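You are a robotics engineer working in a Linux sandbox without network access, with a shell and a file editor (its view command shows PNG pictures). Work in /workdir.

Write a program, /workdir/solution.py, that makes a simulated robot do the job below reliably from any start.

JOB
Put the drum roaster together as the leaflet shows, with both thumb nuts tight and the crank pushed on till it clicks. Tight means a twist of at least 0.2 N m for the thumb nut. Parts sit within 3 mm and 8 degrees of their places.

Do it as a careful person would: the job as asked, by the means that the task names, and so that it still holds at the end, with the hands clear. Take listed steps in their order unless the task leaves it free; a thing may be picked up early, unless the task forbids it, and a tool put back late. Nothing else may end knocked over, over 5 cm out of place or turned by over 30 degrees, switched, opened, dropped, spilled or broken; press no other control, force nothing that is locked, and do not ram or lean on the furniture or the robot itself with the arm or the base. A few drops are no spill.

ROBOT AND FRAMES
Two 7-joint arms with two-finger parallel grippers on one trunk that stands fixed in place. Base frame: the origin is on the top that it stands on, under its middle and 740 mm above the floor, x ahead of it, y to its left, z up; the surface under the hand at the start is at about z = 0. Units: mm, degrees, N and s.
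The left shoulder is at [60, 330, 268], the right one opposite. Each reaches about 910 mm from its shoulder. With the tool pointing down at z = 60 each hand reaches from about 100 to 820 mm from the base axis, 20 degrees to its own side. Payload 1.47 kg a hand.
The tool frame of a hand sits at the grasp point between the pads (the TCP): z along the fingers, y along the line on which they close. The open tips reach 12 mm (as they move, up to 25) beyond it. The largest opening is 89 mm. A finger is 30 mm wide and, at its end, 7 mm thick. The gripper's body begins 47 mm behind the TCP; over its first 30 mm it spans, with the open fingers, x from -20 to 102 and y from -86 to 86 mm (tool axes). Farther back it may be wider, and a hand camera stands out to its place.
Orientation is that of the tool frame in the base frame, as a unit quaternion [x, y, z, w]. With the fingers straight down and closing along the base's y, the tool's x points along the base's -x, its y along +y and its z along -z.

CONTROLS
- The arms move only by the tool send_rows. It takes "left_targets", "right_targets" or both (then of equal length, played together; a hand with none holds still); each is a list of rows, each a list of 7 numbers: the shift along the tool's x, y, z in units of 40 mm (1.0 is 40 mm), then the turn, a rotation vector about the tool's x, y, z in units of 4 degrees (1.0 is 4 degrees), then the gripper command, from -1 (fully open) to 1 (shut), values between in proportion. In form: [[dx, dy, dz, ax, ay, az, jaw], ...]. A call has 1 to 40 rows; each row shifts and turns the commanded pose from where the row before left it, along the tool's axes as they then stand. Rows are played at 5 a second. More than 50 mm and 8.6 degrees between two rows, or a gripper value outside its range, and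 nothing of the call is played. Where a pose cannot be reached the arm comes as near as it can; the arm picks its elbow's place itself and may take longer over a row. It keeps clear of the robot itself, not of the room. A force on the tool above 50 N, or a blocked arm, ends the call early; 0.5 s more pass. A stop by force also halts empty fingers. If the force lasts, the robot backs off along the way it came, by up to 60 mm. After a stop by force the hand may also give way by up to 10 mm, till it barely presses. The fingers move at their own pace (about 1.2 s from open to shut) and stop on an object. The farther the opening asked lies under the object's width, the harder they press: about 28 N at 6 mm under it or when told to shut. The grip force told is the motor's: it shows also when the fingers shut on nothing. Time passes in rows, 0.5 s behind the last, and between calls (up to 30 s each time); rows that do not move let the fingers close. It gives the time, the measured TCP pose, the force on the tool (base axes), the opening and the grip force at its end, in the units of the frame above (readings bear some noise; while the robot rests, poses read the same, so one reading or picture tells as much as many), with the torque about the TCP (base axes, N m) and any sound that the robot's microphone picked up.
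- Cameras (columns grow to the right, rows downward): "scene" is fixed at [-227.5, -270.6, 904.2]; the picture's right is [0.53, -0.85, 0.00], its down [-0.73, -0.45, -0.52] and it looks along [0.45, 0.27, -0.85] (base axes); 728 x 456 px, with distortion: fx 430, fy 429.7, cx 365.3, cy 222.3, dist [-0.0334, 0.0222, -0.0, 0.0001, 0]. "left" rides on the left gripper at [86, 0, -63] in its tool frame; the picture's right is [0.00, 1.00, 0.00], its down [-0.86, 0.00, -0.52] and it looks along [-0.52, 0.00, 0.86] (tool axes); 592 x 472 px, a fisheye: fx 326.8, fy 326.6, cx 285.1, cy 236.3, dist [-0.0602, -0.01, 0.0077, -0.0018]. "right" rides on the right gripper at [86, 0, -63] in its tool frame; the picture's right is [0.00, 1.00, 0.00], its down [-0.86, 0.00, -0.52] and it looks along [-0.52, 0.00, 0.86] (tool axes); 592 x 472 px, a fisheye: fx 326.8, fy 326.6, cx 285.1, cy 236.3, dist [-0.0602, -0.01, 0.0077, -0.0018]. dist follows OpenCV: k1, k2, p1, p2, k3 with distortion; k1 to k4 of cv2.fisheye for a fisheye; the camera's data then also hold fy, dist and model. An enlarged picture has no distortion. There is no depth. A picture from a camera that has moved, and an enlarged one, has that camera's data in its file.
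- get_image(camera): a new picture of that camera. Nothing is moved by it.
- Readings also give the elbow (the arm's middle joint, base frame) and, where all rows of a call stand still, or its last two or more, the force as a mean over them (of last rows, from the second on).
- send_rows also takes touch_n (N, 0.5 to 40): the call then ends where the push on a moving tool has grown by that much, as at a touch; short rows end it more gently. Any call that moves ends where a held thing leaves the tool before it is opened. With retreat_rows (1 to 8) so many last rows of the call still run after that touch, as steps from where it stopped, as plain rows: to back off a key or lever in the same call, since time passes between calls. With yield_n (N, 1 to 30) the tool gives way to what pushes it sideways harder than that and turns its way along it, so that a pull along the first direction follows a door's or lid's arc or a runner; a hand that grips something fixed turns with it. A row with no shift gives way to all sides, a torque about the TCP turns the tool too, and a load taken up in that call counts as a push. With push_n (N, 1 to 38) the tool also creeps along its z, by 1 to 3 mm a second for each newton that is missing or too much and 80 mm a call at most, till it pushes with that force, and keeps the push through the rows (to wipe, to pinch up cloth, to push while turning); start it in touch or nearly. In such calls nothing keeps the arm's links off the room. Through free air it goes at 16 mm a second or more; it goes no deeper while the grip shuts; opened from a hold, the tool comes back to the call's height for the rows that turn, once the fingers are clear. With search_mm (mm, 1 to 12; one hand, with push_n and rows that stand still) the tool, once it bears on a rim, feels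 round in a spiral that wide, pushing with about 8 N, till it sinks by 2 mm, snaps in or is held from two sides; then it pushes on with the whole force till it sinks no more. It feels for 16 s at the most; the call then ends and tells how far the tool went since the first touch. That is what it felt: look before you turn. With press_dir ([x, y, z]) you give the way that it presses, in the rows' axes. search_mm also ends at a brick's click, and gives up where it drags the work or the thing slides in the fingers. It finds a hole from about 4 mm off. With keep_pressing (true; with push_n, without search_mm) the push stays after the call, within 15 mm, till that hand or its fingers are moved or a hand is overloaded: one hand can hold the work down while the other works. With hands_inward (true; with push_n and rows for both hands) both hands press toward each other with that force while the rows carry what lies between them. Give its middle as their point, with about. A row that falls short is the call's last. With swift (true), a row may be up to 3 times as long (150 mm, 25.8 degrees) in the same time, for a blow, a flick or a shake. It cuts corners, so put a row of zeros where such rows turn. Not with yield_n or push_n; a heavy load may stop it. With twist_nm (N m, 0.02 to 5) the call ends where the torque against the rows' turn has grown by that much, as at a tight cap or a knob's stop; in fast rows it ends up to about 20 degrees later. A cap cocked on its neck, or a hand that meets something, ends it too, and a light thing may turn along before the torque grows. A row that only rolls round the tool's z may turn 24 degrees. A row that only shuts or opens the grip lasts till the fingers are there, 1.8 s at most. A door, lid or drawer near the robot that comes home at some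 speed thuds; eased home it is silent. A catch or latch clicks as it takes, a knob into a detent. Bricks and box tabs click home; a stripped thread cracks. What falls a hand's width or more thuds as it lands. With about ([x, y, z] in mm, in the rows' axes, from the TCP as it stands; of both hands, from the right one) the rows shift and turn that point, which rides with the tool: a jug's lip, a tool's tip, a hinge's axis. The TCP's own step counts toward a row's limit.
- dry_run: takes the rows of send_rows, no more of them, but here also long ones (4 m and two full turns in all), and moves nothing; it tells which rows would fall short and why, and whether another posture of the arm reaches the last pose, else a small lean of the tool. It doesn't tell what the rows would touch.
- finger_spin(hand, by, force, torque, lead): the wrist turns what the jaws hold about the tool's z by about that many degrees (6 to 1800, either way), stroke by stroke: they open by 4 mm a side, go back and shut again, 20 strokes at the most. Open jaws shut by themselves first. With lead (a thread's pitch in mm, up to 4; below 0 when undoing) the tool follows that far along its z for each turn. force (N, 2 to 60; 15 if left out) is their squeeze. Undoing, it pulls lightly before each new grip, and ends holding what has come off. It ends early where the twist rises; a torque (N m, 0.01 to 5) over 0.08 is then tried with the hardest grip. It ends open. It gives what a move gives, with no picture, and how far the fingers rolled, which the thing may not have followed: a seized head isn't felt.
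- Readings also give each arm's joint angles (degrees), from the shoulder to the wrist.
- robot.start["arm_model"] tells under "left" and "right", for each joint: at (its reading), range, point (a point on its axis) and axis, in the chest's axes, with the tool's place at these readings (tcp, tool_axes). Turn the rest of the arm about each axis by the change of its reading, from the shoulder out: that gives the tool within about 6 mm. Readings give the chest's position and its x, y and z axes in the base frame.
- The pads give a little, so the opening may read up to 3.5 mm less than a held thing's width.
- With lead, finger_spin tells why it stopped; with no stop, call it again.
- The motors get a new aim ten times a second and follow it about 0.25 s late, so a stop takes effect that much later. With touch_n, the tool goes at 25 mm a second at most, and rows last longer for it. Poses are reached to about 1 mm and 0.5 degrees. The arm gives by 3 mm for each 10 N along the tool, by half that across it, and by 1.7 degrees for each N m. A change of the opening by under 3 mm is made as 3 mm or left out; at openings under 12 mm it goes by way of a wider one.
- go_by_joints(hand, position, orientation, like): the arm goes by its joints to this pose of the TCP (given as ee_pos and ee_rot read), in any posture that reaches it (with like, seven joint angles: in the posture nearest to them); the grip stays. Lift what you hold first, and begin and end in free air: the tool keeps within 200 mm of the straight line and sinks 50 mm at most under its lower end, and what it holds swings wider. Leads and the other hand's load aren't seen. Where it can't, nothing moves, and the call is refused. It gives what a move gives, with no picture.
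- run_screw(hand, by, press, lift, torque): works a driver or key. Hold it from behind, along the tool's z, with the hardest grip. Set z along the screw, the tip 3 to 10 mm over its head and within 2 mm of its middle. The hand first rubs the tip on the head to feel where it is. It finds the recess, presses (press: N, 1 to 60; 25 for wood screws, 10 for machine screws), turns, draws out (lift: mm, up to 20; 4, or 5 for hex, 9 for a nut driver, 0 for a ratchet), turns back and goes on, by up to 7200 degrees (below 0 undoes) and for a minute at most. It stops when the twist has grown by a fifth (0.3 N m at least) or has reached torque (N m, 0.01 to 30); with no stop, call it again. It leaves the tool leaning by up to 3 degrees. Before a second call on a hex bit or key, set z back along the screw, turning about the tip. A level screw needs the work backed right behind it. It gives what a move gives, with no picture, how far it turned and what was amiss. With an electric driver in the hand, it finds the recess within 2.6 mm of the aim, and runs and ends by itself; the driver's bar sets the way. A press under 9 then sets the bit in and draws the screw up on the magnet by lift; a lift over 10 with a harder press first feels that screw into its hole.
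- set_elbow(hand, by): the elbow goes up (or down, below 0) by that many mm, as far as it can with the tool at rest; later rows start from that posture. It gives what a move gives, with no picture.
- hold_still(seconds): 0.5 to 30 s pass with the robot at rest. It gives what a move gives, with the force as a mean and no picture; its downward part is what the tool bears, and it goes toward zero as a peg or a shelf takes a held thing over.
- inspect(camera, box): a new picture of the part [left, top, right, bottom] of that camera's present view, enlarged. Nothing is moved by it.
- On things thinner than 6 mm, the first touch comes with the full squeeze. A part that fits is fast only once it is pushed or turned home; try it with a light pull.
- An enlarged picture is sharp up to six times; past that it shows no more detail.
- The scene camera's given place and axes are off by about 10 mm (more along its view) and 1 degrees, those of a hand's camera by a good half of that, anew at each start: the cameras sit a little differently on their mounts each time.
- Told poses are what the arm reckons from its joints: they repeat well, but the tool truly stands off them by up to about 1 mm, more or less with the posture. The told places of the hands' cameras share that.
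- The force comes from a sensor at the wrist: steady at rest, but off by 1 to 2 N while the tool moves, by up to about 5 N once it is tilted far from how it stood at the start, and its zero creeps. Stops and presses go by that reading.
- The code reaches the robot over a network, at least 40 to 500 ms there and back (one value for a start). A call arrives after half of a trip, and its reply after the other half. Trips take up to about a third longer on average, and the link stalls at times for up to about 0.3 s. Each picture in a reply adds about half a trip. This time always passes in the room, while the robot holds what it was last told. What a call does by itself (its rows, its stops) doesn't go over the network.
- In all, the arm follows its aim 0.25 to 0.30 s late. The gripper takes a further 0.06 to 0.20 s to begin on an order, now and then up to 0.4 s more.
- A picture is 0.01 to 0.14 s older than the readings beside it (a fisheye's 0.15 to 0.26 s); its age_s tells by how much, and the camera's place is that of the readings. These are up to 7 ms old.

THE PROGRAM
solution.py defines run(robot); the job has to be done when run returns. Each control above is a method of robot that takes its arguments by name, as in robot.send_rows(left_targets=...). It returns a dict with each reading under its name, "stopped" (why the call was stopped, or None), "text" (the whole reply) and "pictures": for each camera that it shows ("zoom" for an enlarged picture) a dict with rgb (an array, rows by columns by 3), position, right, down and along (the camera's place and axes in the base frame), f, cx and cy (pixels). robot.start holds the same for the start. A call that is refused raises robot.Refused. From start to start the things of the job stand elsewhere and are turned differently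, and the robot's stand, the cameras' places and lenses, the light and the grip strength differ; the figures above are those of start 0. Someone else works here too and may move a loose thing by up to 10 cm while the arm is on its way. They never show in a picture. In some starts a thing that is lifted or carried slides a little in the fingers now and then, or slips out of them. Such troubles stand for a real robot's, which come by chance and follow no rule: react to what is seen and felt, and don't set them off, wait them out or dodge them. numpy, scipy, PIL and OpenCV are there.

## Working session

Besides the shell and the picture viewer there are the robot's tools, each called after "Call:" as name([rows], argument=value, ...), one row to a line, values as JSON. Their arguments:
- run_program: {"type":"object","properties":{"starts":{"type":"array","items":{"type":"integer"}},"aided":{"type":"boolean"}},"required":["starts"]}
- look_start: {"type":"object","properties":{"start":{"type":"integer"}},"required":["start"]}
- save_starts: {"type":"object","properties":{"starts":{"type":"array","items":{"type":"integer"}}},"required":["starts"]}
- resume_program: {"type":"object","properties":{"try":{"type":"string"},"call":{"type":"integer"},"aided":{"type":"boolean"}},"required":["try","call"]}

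Start 0 reads:
time: 0.0
left_ee_pos: [400.5, 231.6, 315.3]
left_ee_rot: [0.001, 1.0, 0.0, 0.0]
left_wrist_force: [0.0, 0.0, 0.0]
left_torque: [0.0, 0.0, 0.0]
left_grip_width: 88.8
left_grip_force: 0.1
left_joint angles: [46.0, -27.0, -23.8, 125.9, -10.7, 79.3, -153.5]
left_elbow: [13.0, 410.1, 551.0]
right_ee_pos: [366.2, -139.9, 388.6]
right_ee_rot: [0.002, 1.0, 0.0, 0.0]
right_wrist_force: [0.0, 0.0, 0.0]
right_torque: [0.0, 0.0, 0.0]
right_grip_width: 88.8
right_grip_force: 0.1
right_joint angles: [58.3, -23.3, -20.0, 111.7, -7.8, 90.3, -140.0]
right_elbow: [37.9, -398.9, 557.2]
chest position: [-0.1, 0.0, 267.9]
chest axes: [[1.0, -0.0004, 0.0], [0.0004, 1.0, 0.0], [0.0, 0.0, 1.0]]
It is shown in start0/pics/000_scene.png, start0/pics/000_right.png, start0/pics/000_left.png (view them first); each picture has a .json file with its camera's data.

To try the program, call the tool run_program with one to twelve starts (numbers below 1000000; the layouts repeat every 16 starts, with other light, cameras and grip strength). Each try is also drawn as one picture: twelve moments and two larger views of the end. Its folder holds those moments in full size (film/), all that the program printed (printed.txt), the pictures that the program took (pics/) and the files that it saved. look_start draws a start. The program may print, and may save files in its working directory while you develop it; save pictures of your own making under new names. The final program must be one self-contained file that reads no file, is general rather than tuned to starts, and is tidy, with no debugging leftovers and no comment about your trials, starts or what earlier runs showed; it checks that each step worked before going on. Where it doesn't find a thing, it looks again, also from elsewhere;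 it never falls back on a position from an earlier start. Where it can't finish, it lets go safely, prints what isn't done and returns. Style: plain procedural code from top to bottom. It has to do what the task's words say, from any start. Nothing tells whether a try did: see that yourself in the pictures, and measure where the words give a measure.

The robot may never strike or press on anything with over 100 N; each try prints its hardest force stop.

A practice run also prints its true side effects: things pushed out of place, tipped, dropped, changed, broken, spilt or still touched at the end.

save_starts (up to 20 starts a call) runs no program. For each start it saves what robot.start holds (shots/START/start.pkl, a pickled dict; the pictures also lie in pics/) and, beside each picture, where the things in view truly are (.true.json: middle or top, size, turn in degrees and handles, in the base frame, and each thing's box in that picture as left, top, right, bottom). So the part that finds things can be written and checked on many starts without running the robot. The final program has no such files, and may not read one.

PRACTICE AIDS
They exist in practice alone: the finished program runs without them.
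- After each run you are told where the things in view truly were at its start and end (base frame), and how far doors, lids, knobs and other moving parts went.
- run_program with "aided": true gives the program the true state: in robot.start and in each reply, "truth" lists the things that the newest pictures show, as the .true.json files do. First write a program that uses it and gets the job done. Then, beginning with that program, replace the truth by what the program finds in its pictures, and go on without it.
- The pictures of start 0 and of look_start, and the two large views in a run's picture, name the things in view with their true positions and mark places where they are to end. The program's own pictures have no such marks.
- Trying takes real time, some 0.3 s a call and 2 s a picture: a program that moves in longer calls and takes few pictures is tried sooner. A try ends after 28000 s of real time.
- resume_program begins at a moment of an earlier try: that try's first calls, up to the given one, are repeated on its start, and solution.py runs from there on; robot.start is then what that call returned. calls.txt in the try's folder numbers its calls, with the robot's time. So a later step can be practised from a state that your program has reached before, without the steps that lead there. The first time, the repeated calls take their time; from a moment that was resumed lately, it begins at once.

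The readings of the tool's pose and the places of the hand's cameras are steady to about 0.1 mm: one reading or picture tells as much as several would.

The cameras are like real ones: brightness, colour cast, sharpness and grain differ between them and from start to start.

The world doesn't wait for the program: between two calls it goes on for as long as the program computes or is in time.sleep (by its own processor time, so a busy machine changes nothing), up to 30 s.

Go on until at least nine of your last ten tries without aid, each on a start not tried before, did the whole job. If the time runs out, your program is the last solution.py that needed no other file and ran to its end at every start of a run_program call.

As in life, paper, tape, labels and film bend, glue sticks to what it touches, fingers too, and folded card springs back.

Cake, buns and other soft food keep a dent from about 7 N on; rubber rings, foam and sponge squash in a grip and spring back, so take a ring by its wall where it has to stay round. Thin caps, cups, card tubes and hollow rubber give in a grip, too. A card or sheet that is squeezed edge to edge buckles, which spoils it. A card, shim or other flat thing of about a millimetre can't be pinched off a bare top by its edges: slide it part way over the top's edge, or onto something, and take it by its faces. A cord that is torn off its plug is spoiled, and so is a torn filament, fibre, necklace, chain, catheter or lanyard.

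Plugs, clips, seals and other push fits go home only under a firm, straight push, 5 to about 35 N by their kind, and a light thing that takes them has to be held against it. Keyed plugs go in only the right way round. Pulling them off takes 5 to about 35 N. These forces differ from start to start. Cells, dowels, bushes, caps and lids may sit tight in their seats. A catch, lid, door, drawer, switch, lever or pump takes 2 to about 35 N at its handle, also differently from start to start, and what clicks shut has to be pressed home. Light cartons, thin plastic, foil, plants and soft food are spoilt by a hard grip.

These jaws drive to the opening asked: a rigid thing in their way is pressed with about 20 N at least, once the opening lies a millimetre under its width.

```bash
cd /workdir; ls -laR . | head -50; cat start0/pics/*.json; nproc; free -g; python3 -V
```

```text
.:
total 16
drwxr-xr-x  4 agent agent 4096 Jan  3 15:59 .
drwxr-xr-x 22 root  root  4096 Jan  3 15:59 ..
drwxr-xr-x  2 agent agent 4096 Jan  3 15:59 pics
drwxr-xr-x  3 agent agent 4096 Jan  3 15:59 start0

./pics:
total 8
drwxr-xr-x 2 agent agent 4096 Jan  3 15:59 .
drwxr-xr-x 4 agent agent 4096 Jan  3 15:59 ..

./start0:
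total 12
drwxr-xr-x 3 agent agent 4096 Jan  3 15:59 .
drwxr-xr-x 4 agent agent 4096 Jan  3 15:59 ..
drwxr-xr-x 2 agent agent 4096 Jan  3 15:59 pics

./start0/pics:
total 1400
drwxr-xr-x 2 agent agent   4096 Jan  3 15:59 .
drwxr-xr-x 3 agent agent   4096 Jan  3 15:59 ..
-rw-r--r-- 1 agent agent    268 Jan  1  1970 000_left.json
-rw-r--r-- 1 agent agent 440076 Jan  1  1970 000_left.png
-rw-r--r-- 1 agent agent    269 Jan  1  1970 000_right.json
-rw-r--r-- 1 agent agent 427469 Jan  1  1970 000_right.png
-rw-r--r-- 1 agent agent    271 Jan  1  1970 000_scene.json
-rw-r--r-- 1 agent agent 537516 Jan  1  1970 000_scene.png
{"position": [313.7, 231.8, 378.0], "right": [0.0013, 1.0, -0.0005], "down": [0.8564, -0.0007, 0.5162], "along": [0.5162, -0.001, -0.8564], "f": 326.8, "cx": 285.1, "cy": 236.3, "fy": 326.6, "dist": [-0.0602, -0.01, 0.0077, -0.0018], "model": "fisheye", "age_s": 0.19}{"position": [281.2, -140.8, 450.6], "right": [0.0032, 1.0, 0.0005], "down": [0.8561, -0.003, 0.5169], "along": [0.5169, -0.0013, -0.8561], "f": 326.8, "cx": 285.1, "cy": 236.3, "fy": 326.6, "dist": [-0.0602, -0.01, 0.0077, -0.0018], "model": "fisheye", "age_s": 0.209}{"position": [-227.5, -270.6, 904.2], "right": [0.5253, -0.8509, 0.0], "down": [-0.7253, -0.4477, -0.523], "along": [0.445, 0.2747, -0.8523], "f": 430.0, "cx": 365.3, "cy": 222.3, "fy": 429.7, "dist": [-0.0334, 0.0222, -0.0, 0.0001, 0], "model": "radial", "age_s": 0.082}2
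               total        used        free      shared  buff/cache   available
Mem:               3           0           3           0           0           3
Swap:              0           0           0
Python 3.13.15
```

View /workdir/start0/pics/000_scene.png

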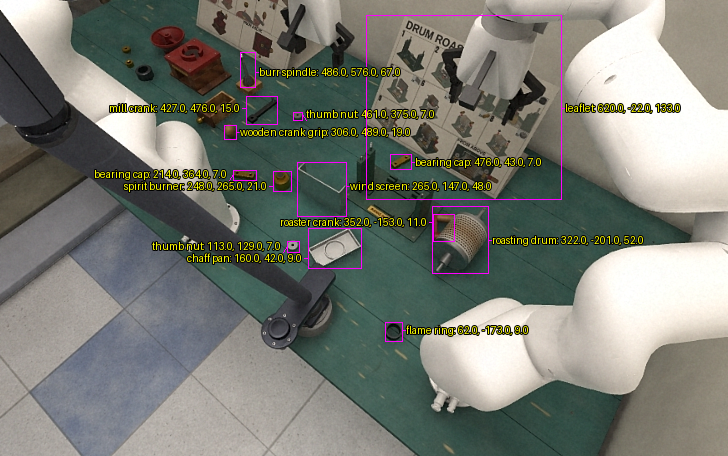

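View /workdir/start0/pics/000_right.png

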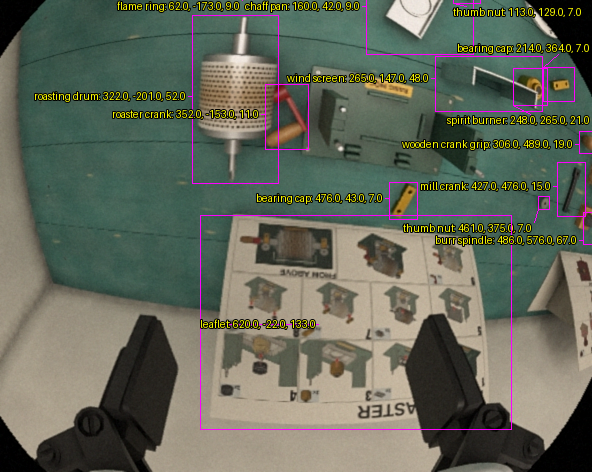

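View /workdir/start0/pics/000_left.png

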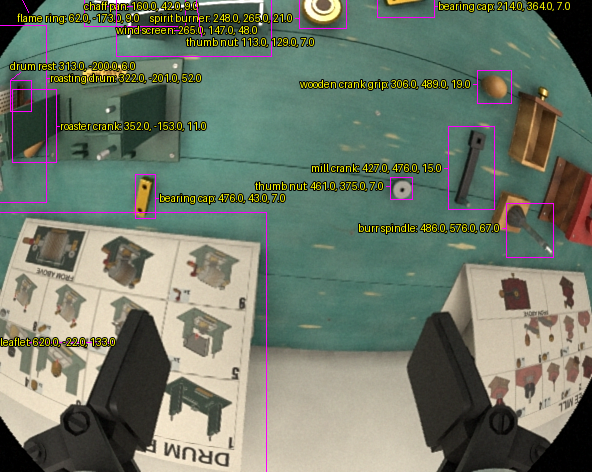

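Call:
save_starts(starts=[0,1,2,3,4,5,6,7,8,9,10,11,12,13,14,15])

```text
shots/0: start.pkl, pics/000_scene.true.json, pics/000_right.true.json, pics/000_left.true.json
shots/1: start.pkl, pics/000_scene.true.json, pics/000_right.true.json, pics/000_left.true.json
shots/2: start.pkl, pics/000_scene.true.json, pics/000_right.true.json, pics/000_left.true.json
shots/3: start.pkl, pics/000_scene.true.json, pics/000_right.true.json, pics/000_left.true.json
shots/4: start.pkl, pics/000_scene.true.json, pics/000_right.true.json, pics/000_left.true.json
shots/5: start.pkl, pics/000_scene.true.json, pics/000_right.true.json, pics/000_left.true.json
shots/6: start.pkl, pics/000_scene.true.json, pics/000_right.true.json, pics/000_left.true.json
shots/7: start.pkl, pics/000_scene.true.json, pics/000_right.true.json, pics/000_left.true.json
shots/8: start.pkl, pics/000_scene.true.json, pics/000_right.true.json, pics/000_left.true.json
shots/9: start.pkl, pics/000_scene.true.json, pics/000_right.true.json, pics/000_left.true.json
shots/10: start.pkl, pics/000_scene.true.json, pics/000_right.true.json, pics/000_left.true.json
shots/11: start.pkl, pics/000_scene.true.json, pics/000_right.true.json, pics/000_left.true.json
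shots/12: start.pkl, pics/000_scene.true.json, pics/000_right.true.json, pics/000_left.true.json
shots/13: start.pkl, pics/000_scene.true.json, pics/000_right.true.json, pics/000_left.true.json
shots/14: start.pkl, pics/000_scene.true.json, pics/000_right.true.json, pics/000_left.true.json
shots/15: start.pkl, pics/000_scene.true.json, pics/000_right.true.json, pics/000_left.true.json
```

```bash
cd /workdir; ls -R shots | head -40; cat shots/0/pics/*scene*.true.json; python3 -c "
import pickle
d=pickle.load(open('shots/0/start.pkl','rb'))
for k,v in d.items():
    if k!='pictures': print(k,':',v)
print({k:list(v.keys()) for k,v in d['pictures'].items()})
"; pip list 2>/dev/null
```

```text
shots:
0
1
10
11
12
13
14
15
2
3
4
5
6
7
8
9

shots/0:
pics
start.pkl

shots/0/pics:
000_left.json
000_left.png
000_left.true.json
000_right.json
000_right.png
000_right.true.json
000_scene.json
000_scene.png
000_scene.true.json

shots/1:
pics
start.pkl

shots/1/pics:
000_left.json
000_left.png
{"time_s": 0.0, "things": [{"name": "chaff pan", "centre": [160.0, 42.0, 9.0], "size": [110.0, 58.0, 18.0], "yaw": 153.0, "tilt": 0, "foot_top_z": [0.0, 18.0], "box": [308, 228, 361, 268]}, {"name": "spirit burner", "centre": [248.0, 265.0, 21.0], "size": [42.0, 42.0, 42.0], "yaw": 89.0, "tilt": 0, "foot_top_z": [0.0, 42.0], "box": [273, 171, 291, 191]}, {"name": "flame ring", "centre": [62.0, -173.0, 9.0], "size": [34.0, 34.0, 18.0], "yaw": 135.0, "tilt": 0, "foot_top_z": [0.0, 18.0], "box": [385, 322, 402, 341]}, {"name": "wind screen", "centre": [265.0, 147.0, 48.0], "size": [124.0, 26.0, 95.0], "yaw": 87.0, "tilt": 0, "foot_top_z": [0.0, 95.0], "box": [297, 162, 346, 216]}, {"name": "roasting drum", "centre": [322.0, -201.0, 52.0], "size": [90.0, 90.0, 217.0], "yaw": -96.0, "tilt": 90, "foot_top_z":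 [7.0, 97.0], "box": [432, 206, 488, 273]}, {"name": "bearing cap", "centre": [476.0, 43.0, 7.0], "size": [16.0, 54.0, 14.0], "yaw": 68.0, "tilt": 0, "foot_top_z": [0.0, 14.0], "box": [390, 154, 411, 169]}, {"name": "bearing cap", "centre": [214.0, 364.0, 7.0], "size": [16.0, 54.0, 14.0], "yaw": 22.0, "tilt": 0, "foot_top_z": [0.0, 14.0], "box": [233, 170, 256, 180]}, {"name": "thumb nut", "centre": [461.0, 375.0, 7.0], "size": [24.0, 24.0, 14.0], "yaw": -46.0, "tilt": 0, "foot_top_z": [0.0, 14.0], "box": [293, 112, 302, 120]}, {"name": "thumb nut", "centre": [113.0, 129.0, 7.0], "size": [24.0, 24.0, 14.0], "yaw": 17.0, "tilt": 0, "foot_top_z": [0.0, 14.0], "box": [287, 241, 299, 252]}, {"name": "roaster crank", "centre": [352.0, -153.0, 11.0], "size": [76.0, 22.0, 59.0], "yaw": 27.0, "tilt": 91, "foot_top_z": [-1.0, 23.0], "box": [433, 214, 454, 241]}, {"name": "drum rest", "centre": [313.0, -200.0, 6.0], "size": [64.0, 80.0, 12.0], "yaw": -96.0, "tilt": 0, "foot_top_z": [0.0, 12.0]}, {"name": "mill crank", "centre": [427.0, 476.0, 15.0], "size": [106.0, 22.0, 29.0], "yaw": -6.0, "tilt": 0, "foot_top_z": [0.0, 29.0], "box": [246, 96, 277, 124]}, {"name": "wooden crank grip", "centre": [306.0, 489.0, 19.0], "size": [30.0, 30.0, 38.0], "yaw": -96.0, "tilt": 0, "foot_top_z": [0.0, 38.0], "box": [224, 125, 236, 139]}, {"name": "leaflet", "centre": [620.0, -22.0, 133.0], "size": [420.0, 193.0, 265.0], "yaw": -96.0, "tilt": 0, "foot_top_z": [0.0, 265.0], "box": [366, 15, 561, 199]}, {"name": "burr spindle", "centre": [486.0, 576.0, 67.0], "size": [36.0, 36.0, 118.0], "yaw": -96.0, "tilt": 0, "foot_top_z": [8.0, 126.0], "box": [240, 52, 255, 87]}]}stopped : None
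text : time: 0.0
left_ee_pos: [400.5, 231.6, 315.3]
left_ee_rot: [0.001, 1.0, 0.0, 0.0]
left_wrist_force: [0.0, 0.0, 0.0]
left_torque: [0.0, 0.0, 0.0]
left_grip_width: 88.8
left_grip_force: 0.1
left_joint angles: [46.0, -27.0, -23.8, 125.9, -10.7, 79.3, -153.5]
left_elbow: [13.0, 410.1, 551.0]
right_ee_pos: [366.2, -139.9, 388.6]
right_ee_rot: [0.002, 1.0, 0.0, 0.0]
right_wrist_force: [0.0, 0.0, 0.0]
right_torque: [0.0, 0.0, 0.0]
right_grip_width: 88.8
right_grip_force: 0.1
right_joint angles: [58.3, -23.3, -20.0, 111.7, -7.8, 90.3, -140.0]
right_elbow: [37.9, -398.9, 557.2]
chest position: [-0.1, 0.0, 267.9]
chest axes: [[1.0, -0.0004, 0.0], [0.0004, 1.0, 0.0], [0.0, 0.0, 1.0]]
time : 0.0
left_ee_pos : [400.5, 231.6, 315.3]
left_ee_rot : [0.001, 1.0, 0.0, 0.0]
left_wrist_force : [0.0, 0.0, 0.0]
left_torque : [0.0, 0.0, 0.0]
left_grip_width : 88.8
left_grip_force : 0.1
left_joint angles : [46.0, -27.0, -23.8, 125.9, -10.7, 79.3, -153.5]
left_elbow : [13.0, 410.1, 551.0]
right_ee_pos : [366.2, -139.9, 388.6]
right_ee_rot : [0.002, 1.0, 0.0, 0.0]
right_wrist_force : [0.0, 0.0, 0.0]
right_torque : [0.0, 0.0, 0.0]
right_grip_width : 88.8
right_grip_force : 0.1
right_joint angles : [58.3, -23.3, -20.0, 111.7, -7.8, 90.3, -140.0]
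right_elbow : [37.9, -398.9, 557.2]
chest position : [-0.1, 0.0, 267.9]
chest axes : [[1.0, -0.0004, 0.0], [0.0004, 1.0, 0.0], [0.0, 0.0, 1.0]]
arm_model : {'left': {'at': [45.97, -26.99, -23.76, 125.88, -10.71, 79.33, -153.51], 'range': [[-175.0, 175.0], [-116.0, 118.0], [-175.0, 175.0], [-3.0, 181.0], [-175.0, 175.0], [-95.0, 178.0], [-175.0, 175.0]], 'point': [[60.0, 330.0, 0.0], [60.0, 330.0, 0.0], [-32.4, 425.6, 261.1], [12.6, 409.5, 282.9], [332.7, 265.6, 294.1], [332.7, 265.6, 294.1], [400.6, 231.6, 197.1]], 'axis': [[0.0, 0.0, -1.0], [0.719, 0.695, 0.0], [0.3154, -0.3263, -0.8911], [0.4085, 0.8943, -0.1829], [-0.8789, 0.4394, 0.1857], [0.4471, 0.8945, -0.0003], [0.0006, 0.0, 1.0]], 'slides': [False, False, False, False, False, False, False], 'tcp': [400.5, 231.6, 47.3], 'tool_axes': [[-1.0, 0.0012, 0.0006], [0.0012, 1.0, 0.0], [-0.0006, 0.0, -1.0]]}, 'right': {'at': [58.35, -23.28, -20.02, 111.68, -7.75, 90.29, -140.01], 'range': [[-175.0, 175.0], [-116.0, 118.0], [-175.0, 175.0], [-3.0, 181.0], [-175.0, 175.0], [-95.0, 178.0], [-175.0, 175.0]], 'point': [[60.0, -330.0, 0.0], [60.0, -330.0, 0.0], [-0.8, -428.6, 269.2], [38.3, -399.4, 288.7], [307.8, -188.5, 367.4], [307.8, -188.5, 367.4], [366.2, -139.8, 270.5]], 'axis': [[0.0, 0.0, 1.0], [-0.8513, 0.5247, 0.0], [-0.2074, -0.3365, 0.9186], [-0.6348, 0.7607, 0.1353], [0.7682, 0.6401, 0.0057], [-0.6401, 0.7683, 0.0004], [0.0003, 0.0008, -1.0]], 'slides': [False, False, False, False, False, False, False], 'tcp': [366.3, -139.7, 120.7], 'tool_axes': [[-1.0, 0.0033, -0.0002], [0.0033, 1.0, 0.0008], [0.0003, 0.0008, -1.0]]}}
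{'scene': ['position', 'right', 'down', 'along', 'f', 'cx', 'cy', 'fy', 'dist', 'model', 'age_s', 'rgb'], 'right': ['position', 'right', 'down', 'along', 'f', 'cx', 'cy', 'fy', 'dist', 'model', 'age_s', 'rgb'], 'left': ['position', 'right', 'down', 'along', 'f', 'cx', 'cy', 'fy', 'dist', 'model', 'age_s', 'rgb']}
```

```bash
cd /workdir; cat > sheet.py <<'E'
import sys,pickle,numpy as np
from PIL import Image
def sheet(ims,cols,out,scale=1):
    ims=[Image.fromarray(i) if isinstance(i,np.ndarray) else i for i in ims]
    w=max(i.width for i in ims);h=max(i.height for i in ims)
    rows=(len(ims)+cols-1)//cols
    S=Image.new('RGB',(w*cols,h*rows))
    for k,i in enumerate(ims): S.paste(i,((k%cols)*w,(k//cols)*h))
    if scale!=1: S=S.resize((int(S.width*scale),int(S.height*scale)),Image.LANCZOS)
    S.save(out)
E
mkdir -p v; python3 -c "
from sheet import *
for g in range(4):
    sheet([pickle.load(open(f'shots/{s}/start.pkl','rb'))['pictures']['scene']['rgb'] for s in range(g*4,g*4+4)],2,f'v/scene{g}.png')
import json
for s in range(16):
    T={}
    for c in ['scene','left','right']:
        for t in json.load(open(f'shots/{s}/pics/000_{c}.true.json'))['things']:
            T[(t['name'],tuple(t['centre']))]=t
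    print('---',s)
    print('; '.join('%s %s y%d t%d'%(t['name'],[int(v) for v in t['centre']],t['yaw'],t['tilt']) for t in T.values()))
"
```

```text
--- 0
chaff pan [160, 42, 9] y153 t0; spirit burner [248, 265, 21] y89 t0; flame ring [62, -173, 9] y135 t0; wind screen [265, 147, 48] y87 t0; roasting drum [322, -201, 52] y-96 t90; bearing cap [476, 43, 7] y68 t0; bearing cap [214, 364, 7] y22 t0; thumb nut [461, 375, 7] y-46 t0; thumb nut [113, 129, 7] y17 t0; roaster crank [352, -153, 11] y27 t91; drum rest [313, -200, 6] y-96 t0; mill crank [427, 476, 15] y-6 t0; wooden crank grip [306, 489, 19] y-96 t0; leaflet [620, -22, 133] y-96 t0; burr spindle [486, 576, 67] y-96 t0
--- 1
chaff pan [154, -6, 9] y79 t0; spirit burner [171, -163, 21] y89 t0; flame ring [134, -537, 9] y-177 t0; wind screen [401, 61, 48] y-9 t0; roasting drum [373, -415, 52] y-77 t90; bearing cap [284, 131, 7] y-20 t0; bearing cap [383, -12, 7] y-24 t0; thumb nut [259, -69, 7] y-164 t0; thumb nut [230, -131, 7] y-20 t0; roaster crank [194, -413, 11] y-58 t87; leaflet [571, -121, 133] y-94 t0; drum rest [365, -417, 6] y-77 t0
--- 2
chaff pan [147, -150, 9] y-49 t0; spirit burner [424, 247, 21] y-113 t0; flame ring [348, -425, 9] y88 t0; wind screen [206, 26, 48] y-120 t0; roasting drum [389, -312, 52] y-75 t90; bearing cap [307, 31, 7] y139 t0; bearing cap [426, 70, 7] y-144 t0; thumb nut [287, 117, 7] y141 t0; thumb nut [158, 150, 7] y167 t0; roaster crank [185, -381, 11] y74 t87; leaflet [581, -2, 133] y-86 t0; drum rest [380, -315, 6] y-75 t0
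--- 3
chaff pan [164, -11, 9] y74 t0; spirit burner [301, 232, 21] y-113 t0; flame ring [427, -126, 9] y-92 t0; wind screen [435, 189, 48] y-46 t0; roasting drum [300, -244, 52] y-95 t90; bearing cap [450, -11, 7] y-24 t0; bearing cap [194, 166, 7] y-29 t0; thumb nut [138, -233, 7] y85 t0; thumb nut [241, -15, 7] y108 t0; roaster crank [161, -400, 11] y51 t87; leaflet [591, -87, 133] y-96 t0; drum rest [292, -243, 6] y-95 t0
--- 4
chaff pan [157, 159, 9] y-65 t0; spirit burner [232, -60, 21] y-119 t0; flame ring [101, -227, 9] y-16 t0; wind screen [419, 192, 48] y56 t0; roasting drum [305, -311, 52] y-97 t90; bearing cap [141, -20, 7] y-36 t0; bearing cap [322, 35, 7] y162 t0; thumb nut [186, -214, 7] y-136 t0; thumb nut [163, -98, 7] y-21 t0; roaster crank [11, -191, 11] y106 t87; drum rest [297, -310, 6] y-97 t0; leaflet [573, -134, 133] y-100 t0
--- 5
chaff pan [173, -83, 9] y29 t0; spirit burner [170, 154, 21] y176 t0; flame ring [201, -321, 9] y-164 t0; wind screen [246, 323, 48] y163 t0; roasting drum [320, -212, 52] y-90 t90; bearing cap [332, 166, 7] y-176 t0; bearing cap [428, 44, 7] y-17 t0; thumb nut [192, 68, 7] y127 t0; thumb nut [55, 153, 7] y55 t0; roaster crank [405, -327, 11] y-21 t87; leaflet [571, -81, 133] y-90 t0; drum rest [312, -212, 6] y-90 t0
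--- 6
chaff pan [169, -3, 9] y69 t0; spirit burner [260, 270, 21] y-179 t0; flame ring [249, -455, 9] y132 t0; wind screen [331, 101, 48] y-179 t0; roasting drum [390, -273, 52] y-102 t90; bearing cap [488, 26, 7] y-74 t0; bearing cap [460, 104, 7] y-118 t0; thumb nut [326, 169, 7] y-68 t0; thumb nut [199, -202, 7] y-30 t0; roaster crank [193, -283, 11] y17 t87; drum rest [382, -271, 6] y-102 t0; leaflet [642, -44, 133] y-88 t0
--- 7
chaff pan [215, -191, 9] y-98 t0; spirit burner [430, -3, 21] y113 t0; flame ring [190, -353, 9] y-159 t0; wind screen [146, 109, 48] y-42 t0; roasting drum [362, -363, 52] y-88 t90; bearing cap [254, 153, 7] y86 t0; bearing cap [317, 84, 7] y69 t0; thumb nut [280, 16, 7] y-153 t0; thumb nut [112, -216, 7] y151 t0; roaster crank [430, -500, 11] y-84 t87; leaflet [616, -228, 133] y-94 t0; drum rest [353, -363, 6] y-88 t0
--- 8
chaff pan [163, 174, 9] y1 t0; spirit burner [459, -10, 21] y58 t0; flame ring [106, -97, 9] y78 t0; wind screen [423, 266, 48] y-101 t0; roasting drum [269, -193, 52] y-91 t90; bearing cap [141, 88, 7] y180 t0; bearing cap [202, 254, 7] y-84 t0; thumb nut [328, 173, 7] y-128 t0; thumb nut [350, 218, 7] y162 t0; roaster crank [193, -326, 11] y106 t87; leaflet [600, -43, 133] y-95 t0; drum rest [260, -193, 6] y-91 t0
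--- 9
chaff pan [133, -79, 9] y80 t0; spirit burner [438, 118, 21] y177 t0; flame ring [216, 104, 9] y110 t0; wind screen [41, 158, 48] y138 t0; roasting drum [343, -313, 52] y-103 t90; bearing cap [278, 112, 7] y-148 t0; bearing cap [270, 193, 7] y105 t0; thumb nut [417, -128, 7] y177 t0; thumb nut [138, 29, 7] y0 t0; roaster crank [280, -460, 11] y23 t87; leaflet [602, -109, 133] y-96 t0; mill crank [405, 398, 15] y-6 t0; wooden crank grip [283, 410, 19] y-96 t0
--- 10
chaff pan [90, 122, 9] y15 t0; spirit burner [406, 226, 21] y-93 t0; flame ring [238, -345, 9] y52 t0; wind screen [299, 263, 48] y-147 t0; roasting drum [231, -232, 52] y-91 t90; bearing cap [340, 153, 7] y7 t0; bearing cap [232, 99, 7] y-160 t0; thumb nut [451, 169, 7] y124 t0; thumb nut [190, 313, 7] y59 t0; roaster crank [186, -30, 11] y173 t87; leaflet [538, -152, 133] y-106 t0; drum rest [222, -232, 6] y-91 t0
--- 11
chaff pan [139, -184, 9] y33 t0; spirit burner [466, 59, 21] y-100 t0; flame ring [323, 110, 9] y-150 t0; wind screen [155, 164, 48] y-56 t0; roasting drum [391, -308, 52] y-84 t90; bearing cap [392, 298, 7] y-17 t0; bearing cap [122, -9, 7] y129 t0; thumb nut [238, -61, 7] y171 t0; thumb nut [265, 81, 7] y163 t0; roaster crank [477, -412, 11] y-110 t87; drum rest [382, -309, 6] y-84 t0; leaflet [637, -22, 133] y-85 t0
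--- 12
chaff pan [223, 122, 9] y20 t0; spirit burner [389, 130, 21] y-115 t0; flame ring [224, 38, 9] y85 t0; wind screen [535, 266, 48] y-126 t0; roasting drum [397, -231, 52] y-92 t90; bearing cap [490, 24, 7] y-83 t0; bearing cap [450, 115, 7] y19 t0; thumb nut [354, 219, 7] y-14 t0; thumb nut [227, 272, 7] y-175 t0; roaster crank [471, -333, 11] y178 t87; wooden crank grip [279, 437, 19] y-90 t0; mill crank [401, 436, 15] y0 t0; leaflet [643, -51, 133] y-90 t0; burr spindle [450, 541, 67] y-90 t0; drum rest [388, -231, 6] y-92 t0; grounds drawer [306, 532, 22] y-90 t0
--- 13
chaff pan [151, 54, 9] y-91 t0; spirit burner [411, 146, 21] y-77 t0; flame ring [86, -181, 9] y65 t0; wind screen [459, 343, 48] y-159 t0; roasting drum [331, -159, 52] y-102 t90; bearing cap [169, 227, 7] y60 t0; bearing cap [323, 240, 7] y-11 t0; thumb nut [411, 252, 7] y-50 t0; thumb nut [366, 364, 7] y-166 t0; roaster crank [176, -305, 11] y133 t87; drum rest [323, -158, 6] y-102 t0; leaflet [602, 4, 133] y-91 t0; mill crank [414, 500, 15] y-5 t0; wooden crank grip [292, 510, 19] y-95 t0
--- 14
chaff pan [124, 46, 9] y37 t0; spirit burner [426, 320, 21] y-5 t0; flame ring [203, -117, 9] y148 t0; wind screen [221, 432, 48] y86 t0; roasting drum [359, -75, 52] y-77 t90; bearing cap [302, 420, 7] y-34 t0; bearing cap [180, 222, 7] y-114 t0; thumb nut [261, 263, 7] y-132 t0; thumb nut [434, 185, 7] y-15 t0; roaster crank [110, -146, 11] y-45 t87; leaflet [590, 135, 133] y-84 t0; drum rest [351, -77, 6] y-77 t0
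--- 15
chaff pan [152, -25, 9] y-70 t0; spirit burner [164, 237, 21] y128 t0; flame ring [246, -80, 9] y35 t0; wind screen [295, 261, 48] y87 t0; roasting drum [326, -192, 52] y-88 t90; bearing cap [423, 354, 7] y3 t0; bearing cap [371, 263, 7] y35 t0; thumb nut [207, 147, 7] y165 t0; thumb nut [442, 192, 7] y-12 t0; roaster crank [121, -197, 11] y35 t87; leaflet [598, 67, 133] y-85 t0; drum rest [317, -192, 6] y-88 t0
```

View /workdir/v/scene0.png

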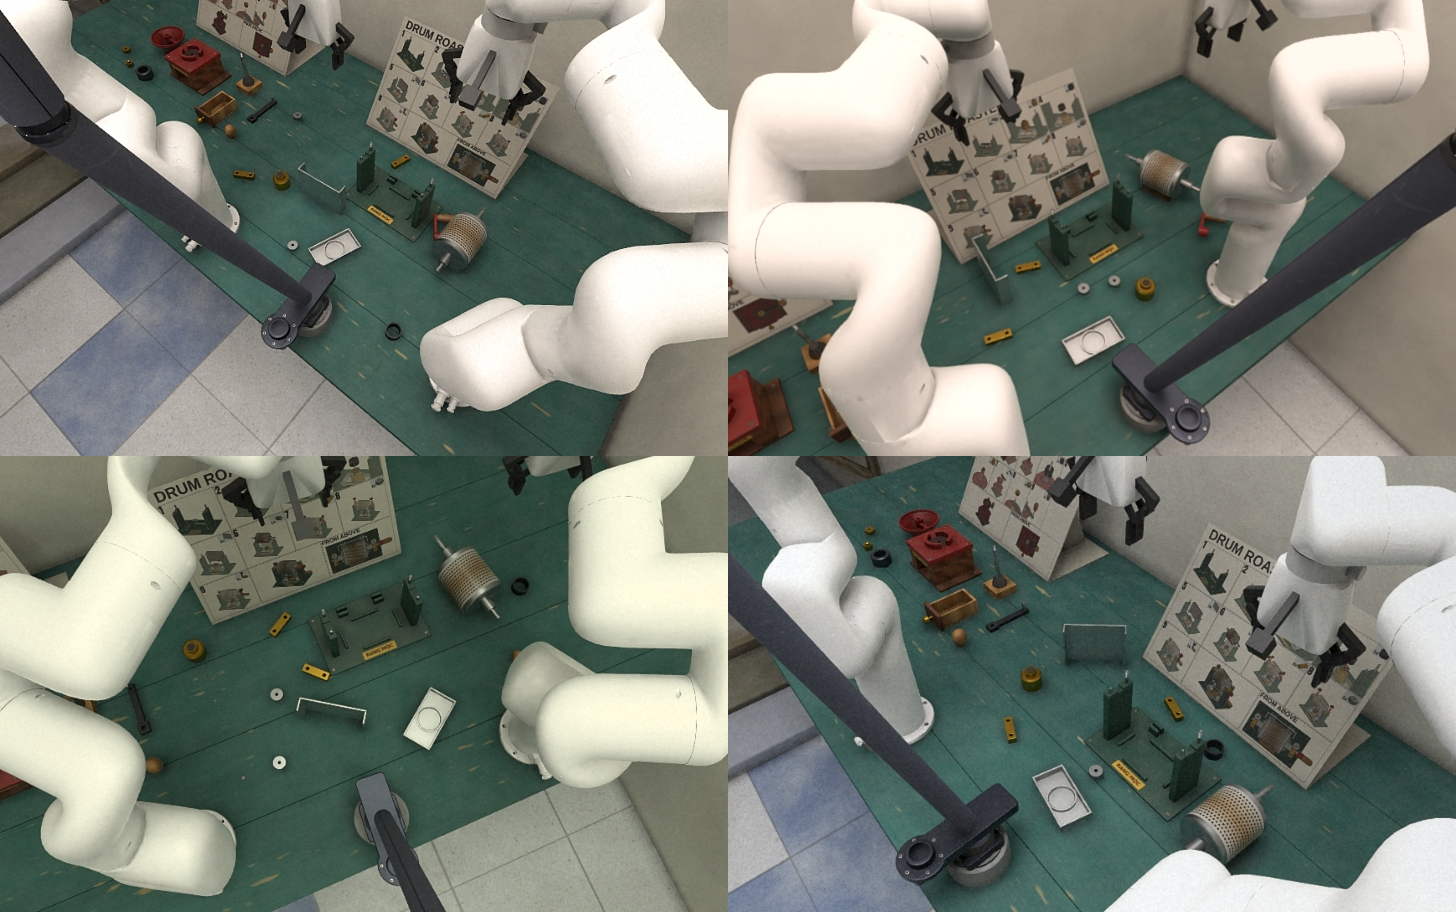

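```bash
cd /workdir; cat > lib0.py <<'E'
import numpy as np, cv2, pickle, json
from scipy.spatial.transform import Rotation as Rot
from PIL import Image
S = {}
def note(r):
    S['r'] = r
    return r
def pose(h):
    r = S['r']
    return np.array(r[h+'_ee_pos'], float), Rot.from_quat(r[h+'_ee_rot']).as_matrix()
def down(yaw=0., pitch=0.):
    return Rot.from_euler('z', yaw, degrees=True).as_matrix() @ Rot.from_euler('y', -pitch, degrees=True).as_matrix() @ np.diag([-1., 1, -1])
def jawcmd(w): return float(np.clip(1 - 2*w/89., -1, 1))
def rows_to(p0, R0, p1, R1, jaw, step=40., turn=7.):
    rv = Rot.from_matrix(R0.T @ R1).as_rotvec()
    n = max(1, int(np.ceil(np.linalg.norm(p1-p0)/step)), int(np.ceil(np.degrees(np.linalg.norm(rv))/turn)))
    out = []
    for i in range(n):
        Ri = R0 @ Rot.from_rotvec(rv*i/n).as_matrix()
        out.append(list(Ri.T @ (p1-p0)/n/40) + list(np.degrees(rv)/n/4) + [jaw])
    return out
def move(robot, h, p, R=None, w=None, step=40., turn=7., **kw):
    p0, R0 = pose(h)
    if R is None: R = R0
    if w is not None: S[h+'w'] = w
    rows = rows_to(p0, R0, np.array(p, float), R, jawcmd(S.get(h+'w', 89)), step, turn)
    for i in range(0, len(rows), 40):
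        r = note(robot.send_rows(**{h+'_targets': rows[i:i+40]}, **kw))
        if r['stopped']: print('stopped', r['stopped']); break
    p1, R1 = pose(h)
    print(h, 'to', np.round(p,1), 'at', p1, 'rot err %.2f' % np.degrees(Rot.from_matrix(R1.T@R).magnitude()), 'F', r[h+'_wrist_force'], 'w', r[h+'_grip_width'], 'J', r[h+'_joint angles'])
    return r
E
cat > ex.py <<'E'
def run(robot):
    note(robot.start)
    r = move(robot, 'left', [300, 330, 400], down(0))
    print(r['text']); print(r['pictures'].keys())
    r = move(robot, 'right', [400, -10, 330], down(0, 20))
    r = robot.get_image(camera='right')
    print(r['text'])
    print({k:v for k,v in r['pictures']['right'].items() if k!='rgb'})
    for y in (40, 140, 240):
        for x in (100, 220, 340):
            r = robot.inspect(camera='right', box=[x, y, x+150, y+120])
    print(r['text'])
    print({k:(v if k!='rgb' else v.shape) for k,v in r['pictures']['zoom'].items()})
E
cat lib0.py ex.py > solution.py
```

```text
(no output)
```

Call:
run_program(starts=[0], aided=true)

```text
start 0: the program ran to its end; ended at 7 s after 12 calls; force stops 0; side effects: none; picture: runs/002_start0/film.png
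truly, at the start (base frame, mm): chaff pan middle [160.0, 42.0, 9.0], turned 153.0 degrees; spirit burner middle [248.0, 265.0, 21.0], turned 89.0 degrees; flame ring middle [62.0, -173.0, 9.0], turned 135.0 degrees; wind screen middle [265.0, 147.0, 48.0], turned 87.0 degrees; roasting drum middle [322.0, -201.0, 52.0], turned -96.0 degrees; bearing cap middle [476.0, 43.0, 7.0], turned 68.0 degrees; bearing cap middle [214.0, 364.0, 7.0], turned 22.0 degrees; thumb nut middle [461.0, 375.0, 7.0], turned -46.0 degrees; thumb nut middle [113.0, 129.0, 7.0], turned 17.0 degrees; roaster crank middle [352.0, -153.0, 11.0], turned 27.0 degrees; drum rest middle [313.0, -200.0, 6.0], turned -96.0 degrees; mill crank middle [427.0, 476.0, 15.0], turned -6.0 degrees; wooden crank grip middle [306.0, 489.0, 19.0], turned -96.0 degrees; leaflet middle [620.0, -22.0, 133.0], turned -96.0 degrees; burr spindle middle [486.0, 576.0, 67.0], turned -96.0 degrees
truly, at the end (base frame, mm): chaff pan middle [160.0, 42.0, 9.0], turned 153.0 degrees; spirit burner middle [248.0, 265.0, 21.0], turned 89.0 degrees; flame ring middle [62.0, -173.0, 9.0], turned 135.0 degrees; wind screen middle [265.0, 147.0, 48.0], turned 87.0 degrees; roasting drum middle [322.0, -201.0, 52.0], turned -96.0 degrees; bearing cap middle [476.0, 43.0, 7.0], turned 68.0 degrees; bearing cap middle [214.0, 364.0, 7.0], turned 22.0 degrees; thumb nut middle [461.0, 375.0, 7.0], turned -46.0 degrees; thumb nut middle [113.0, 129.0, 7.0], turned 17.0 degrees; roaster crank middle [352.0, -153.0, 11.0], turned 27.0 degrees; leaflet middle [620.0, -22.0, 133.0], turned -96.0 degrees; drum rest middle [313.0, -200.0, 6.0], turned -96.0 degrees; wooden crank grip middle [306.0, 489.0, 19.0], turned -96.0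 degrees; mill crank middle [427.0, 476.0, 15.0], turned -6.0 degrees
left to [300 330 400] at [300.1 330.1 400.1] rot err 0.20 F [0.3, -0.2, 0.2] w 88.8 J [39.9, -48.5, -20.2, 123.6, -15.3, 102.5, -157.4]
time: 1.8
left_ee_pos: [300.1, 330.1, 400.1]
left_ee_rot: [0.001, 1.0, -0.001, 0.001]
left_wrist_force: [0.3, -0.2, 0.2]
left_torque: [0.04, 0.05, 0.0]
left_grip_width: 88.8
left_grip_force: 0.0
left_joint angles: [39.9, -48.5, -20.2, 123.6, -15.3, 102.5, -157.4]
left_elbow: [-71.9, 464.0, 499.1]
right_ee_pos: [366.1, -139.8, 388.6]
right_ee_rot: [0.002, 1.0, 0.0, 0.0]
right_wrist_force: [-0.1, 0.1, -0.1]
right_torque: [-0.01, -0.01, 0.0]
right_grip_width: 88.8
right_grip_force: 0.1
right_joint angles: [58.3, -23.3, -20.0, 111.7, -7.7, 90.3, -140.0]
right_elbow: [37.9, -398.9, 557.2]
left joints allow a turn about the tool's z of: [100.0, -360.0]
chest position: [-0.1, 0.0, 267.9]
chest axes: [[1.0, 0.0001, 0.0], [-0.0001, 1.0, 0.0], [0.0, 0.0, 1.0]]
dict_keys([])
right to [400 -10 330] at [400.1  -9.  330.1] rot err 0.23 F [-0.5, 0.1, 0.4] w 88.8 J [59.8, -13.2, -8.9, 118.6, -19.5, 62.8, -121.8]
taken
{'position': array([299.1, -10.6, 359.3]), 'right': array([-7.0e-04,  1.0e+00,  4.9e-03]), 'down': array([ 0.6268, -0.0034,  0.7791]), 'along': array([ 0.7791,  0.0037, -0.6268]), 'f': 326.8, 'cx': 285.1, 'cy': 236.3, 'fy': 326.6, 'dist': array([-0.0602, -0.01  ,  0.0077, -0.0018]), 'model': 'fisheye', 'age_s': 0.208}
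2.81 times; it has an f, cx and cy of its own
{'position': array([299.1, -10.8, 359.2]), 'right': array([-6.0e-04,  1.0e+00,  5.1e-03]), 'down': array([ 0.6273, -0.0036,  0.7788]), 'along': array([ 0.7788,  0.0037, -0.6272]), 'f': 918.3, 'cx': -156.1, 'cy': 64.6, 'age_s': 0.218, 'rgb': (592, 592, 3)}
```

```bash
cd /workdir; ls -R runs/002_start0; cat runs/002_start0/calls.txt; python3 -c "
from sheet import *
import glob
f=sorted(glob.glob('runs/002_start0/pics/*zoom*.png'))
sheet([Image.open(x).rotate(180) for x in f[::-1]],3,'v/a.png')
"
```

```text
runs/002_start0:
calls.txt
film
film.png
pics
printed.txt
solution.py

runs/002_start0/film:
00_0s.png
01_0s.png
02_0s.png
03_5s.png
04_5s.png
05_5s.png
06_5s.png
07_5s.png
08_5s.png
09_7s.png
10_7s.png
11_7s.png

runs/002_start0/pics:
000_left.json
000_left.png
000_right.json
000_right.png
000_scene.json
000_scene.png
003_right.json
003_right.png
004_zoom.json
004_zoom.png
005_zoom.json
005_zoom.png
006_zoom.json
006_zoom.png
007_zoom.json
007_zoom.png
008_zoom.json
008_zoom.png
010_zoom.json
010_zoom.png
011_zoom.json
011_zoom.png
012_zoom.json
012_zoom.png
013_zoom.json
013_zoom.png
1 1.8 s send_rows
2 3.5 s send_rows
3 3.7 s get_image
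4 4.0 s inspect
5 4.3 s inspect
6 4.6 s inspect
7 5.0 s inspect
8 5.3 s inspect
9 5.6 s inspect
10 5.9 s inspect
11 6.2 s inspect
12 6.5 s inspect
```

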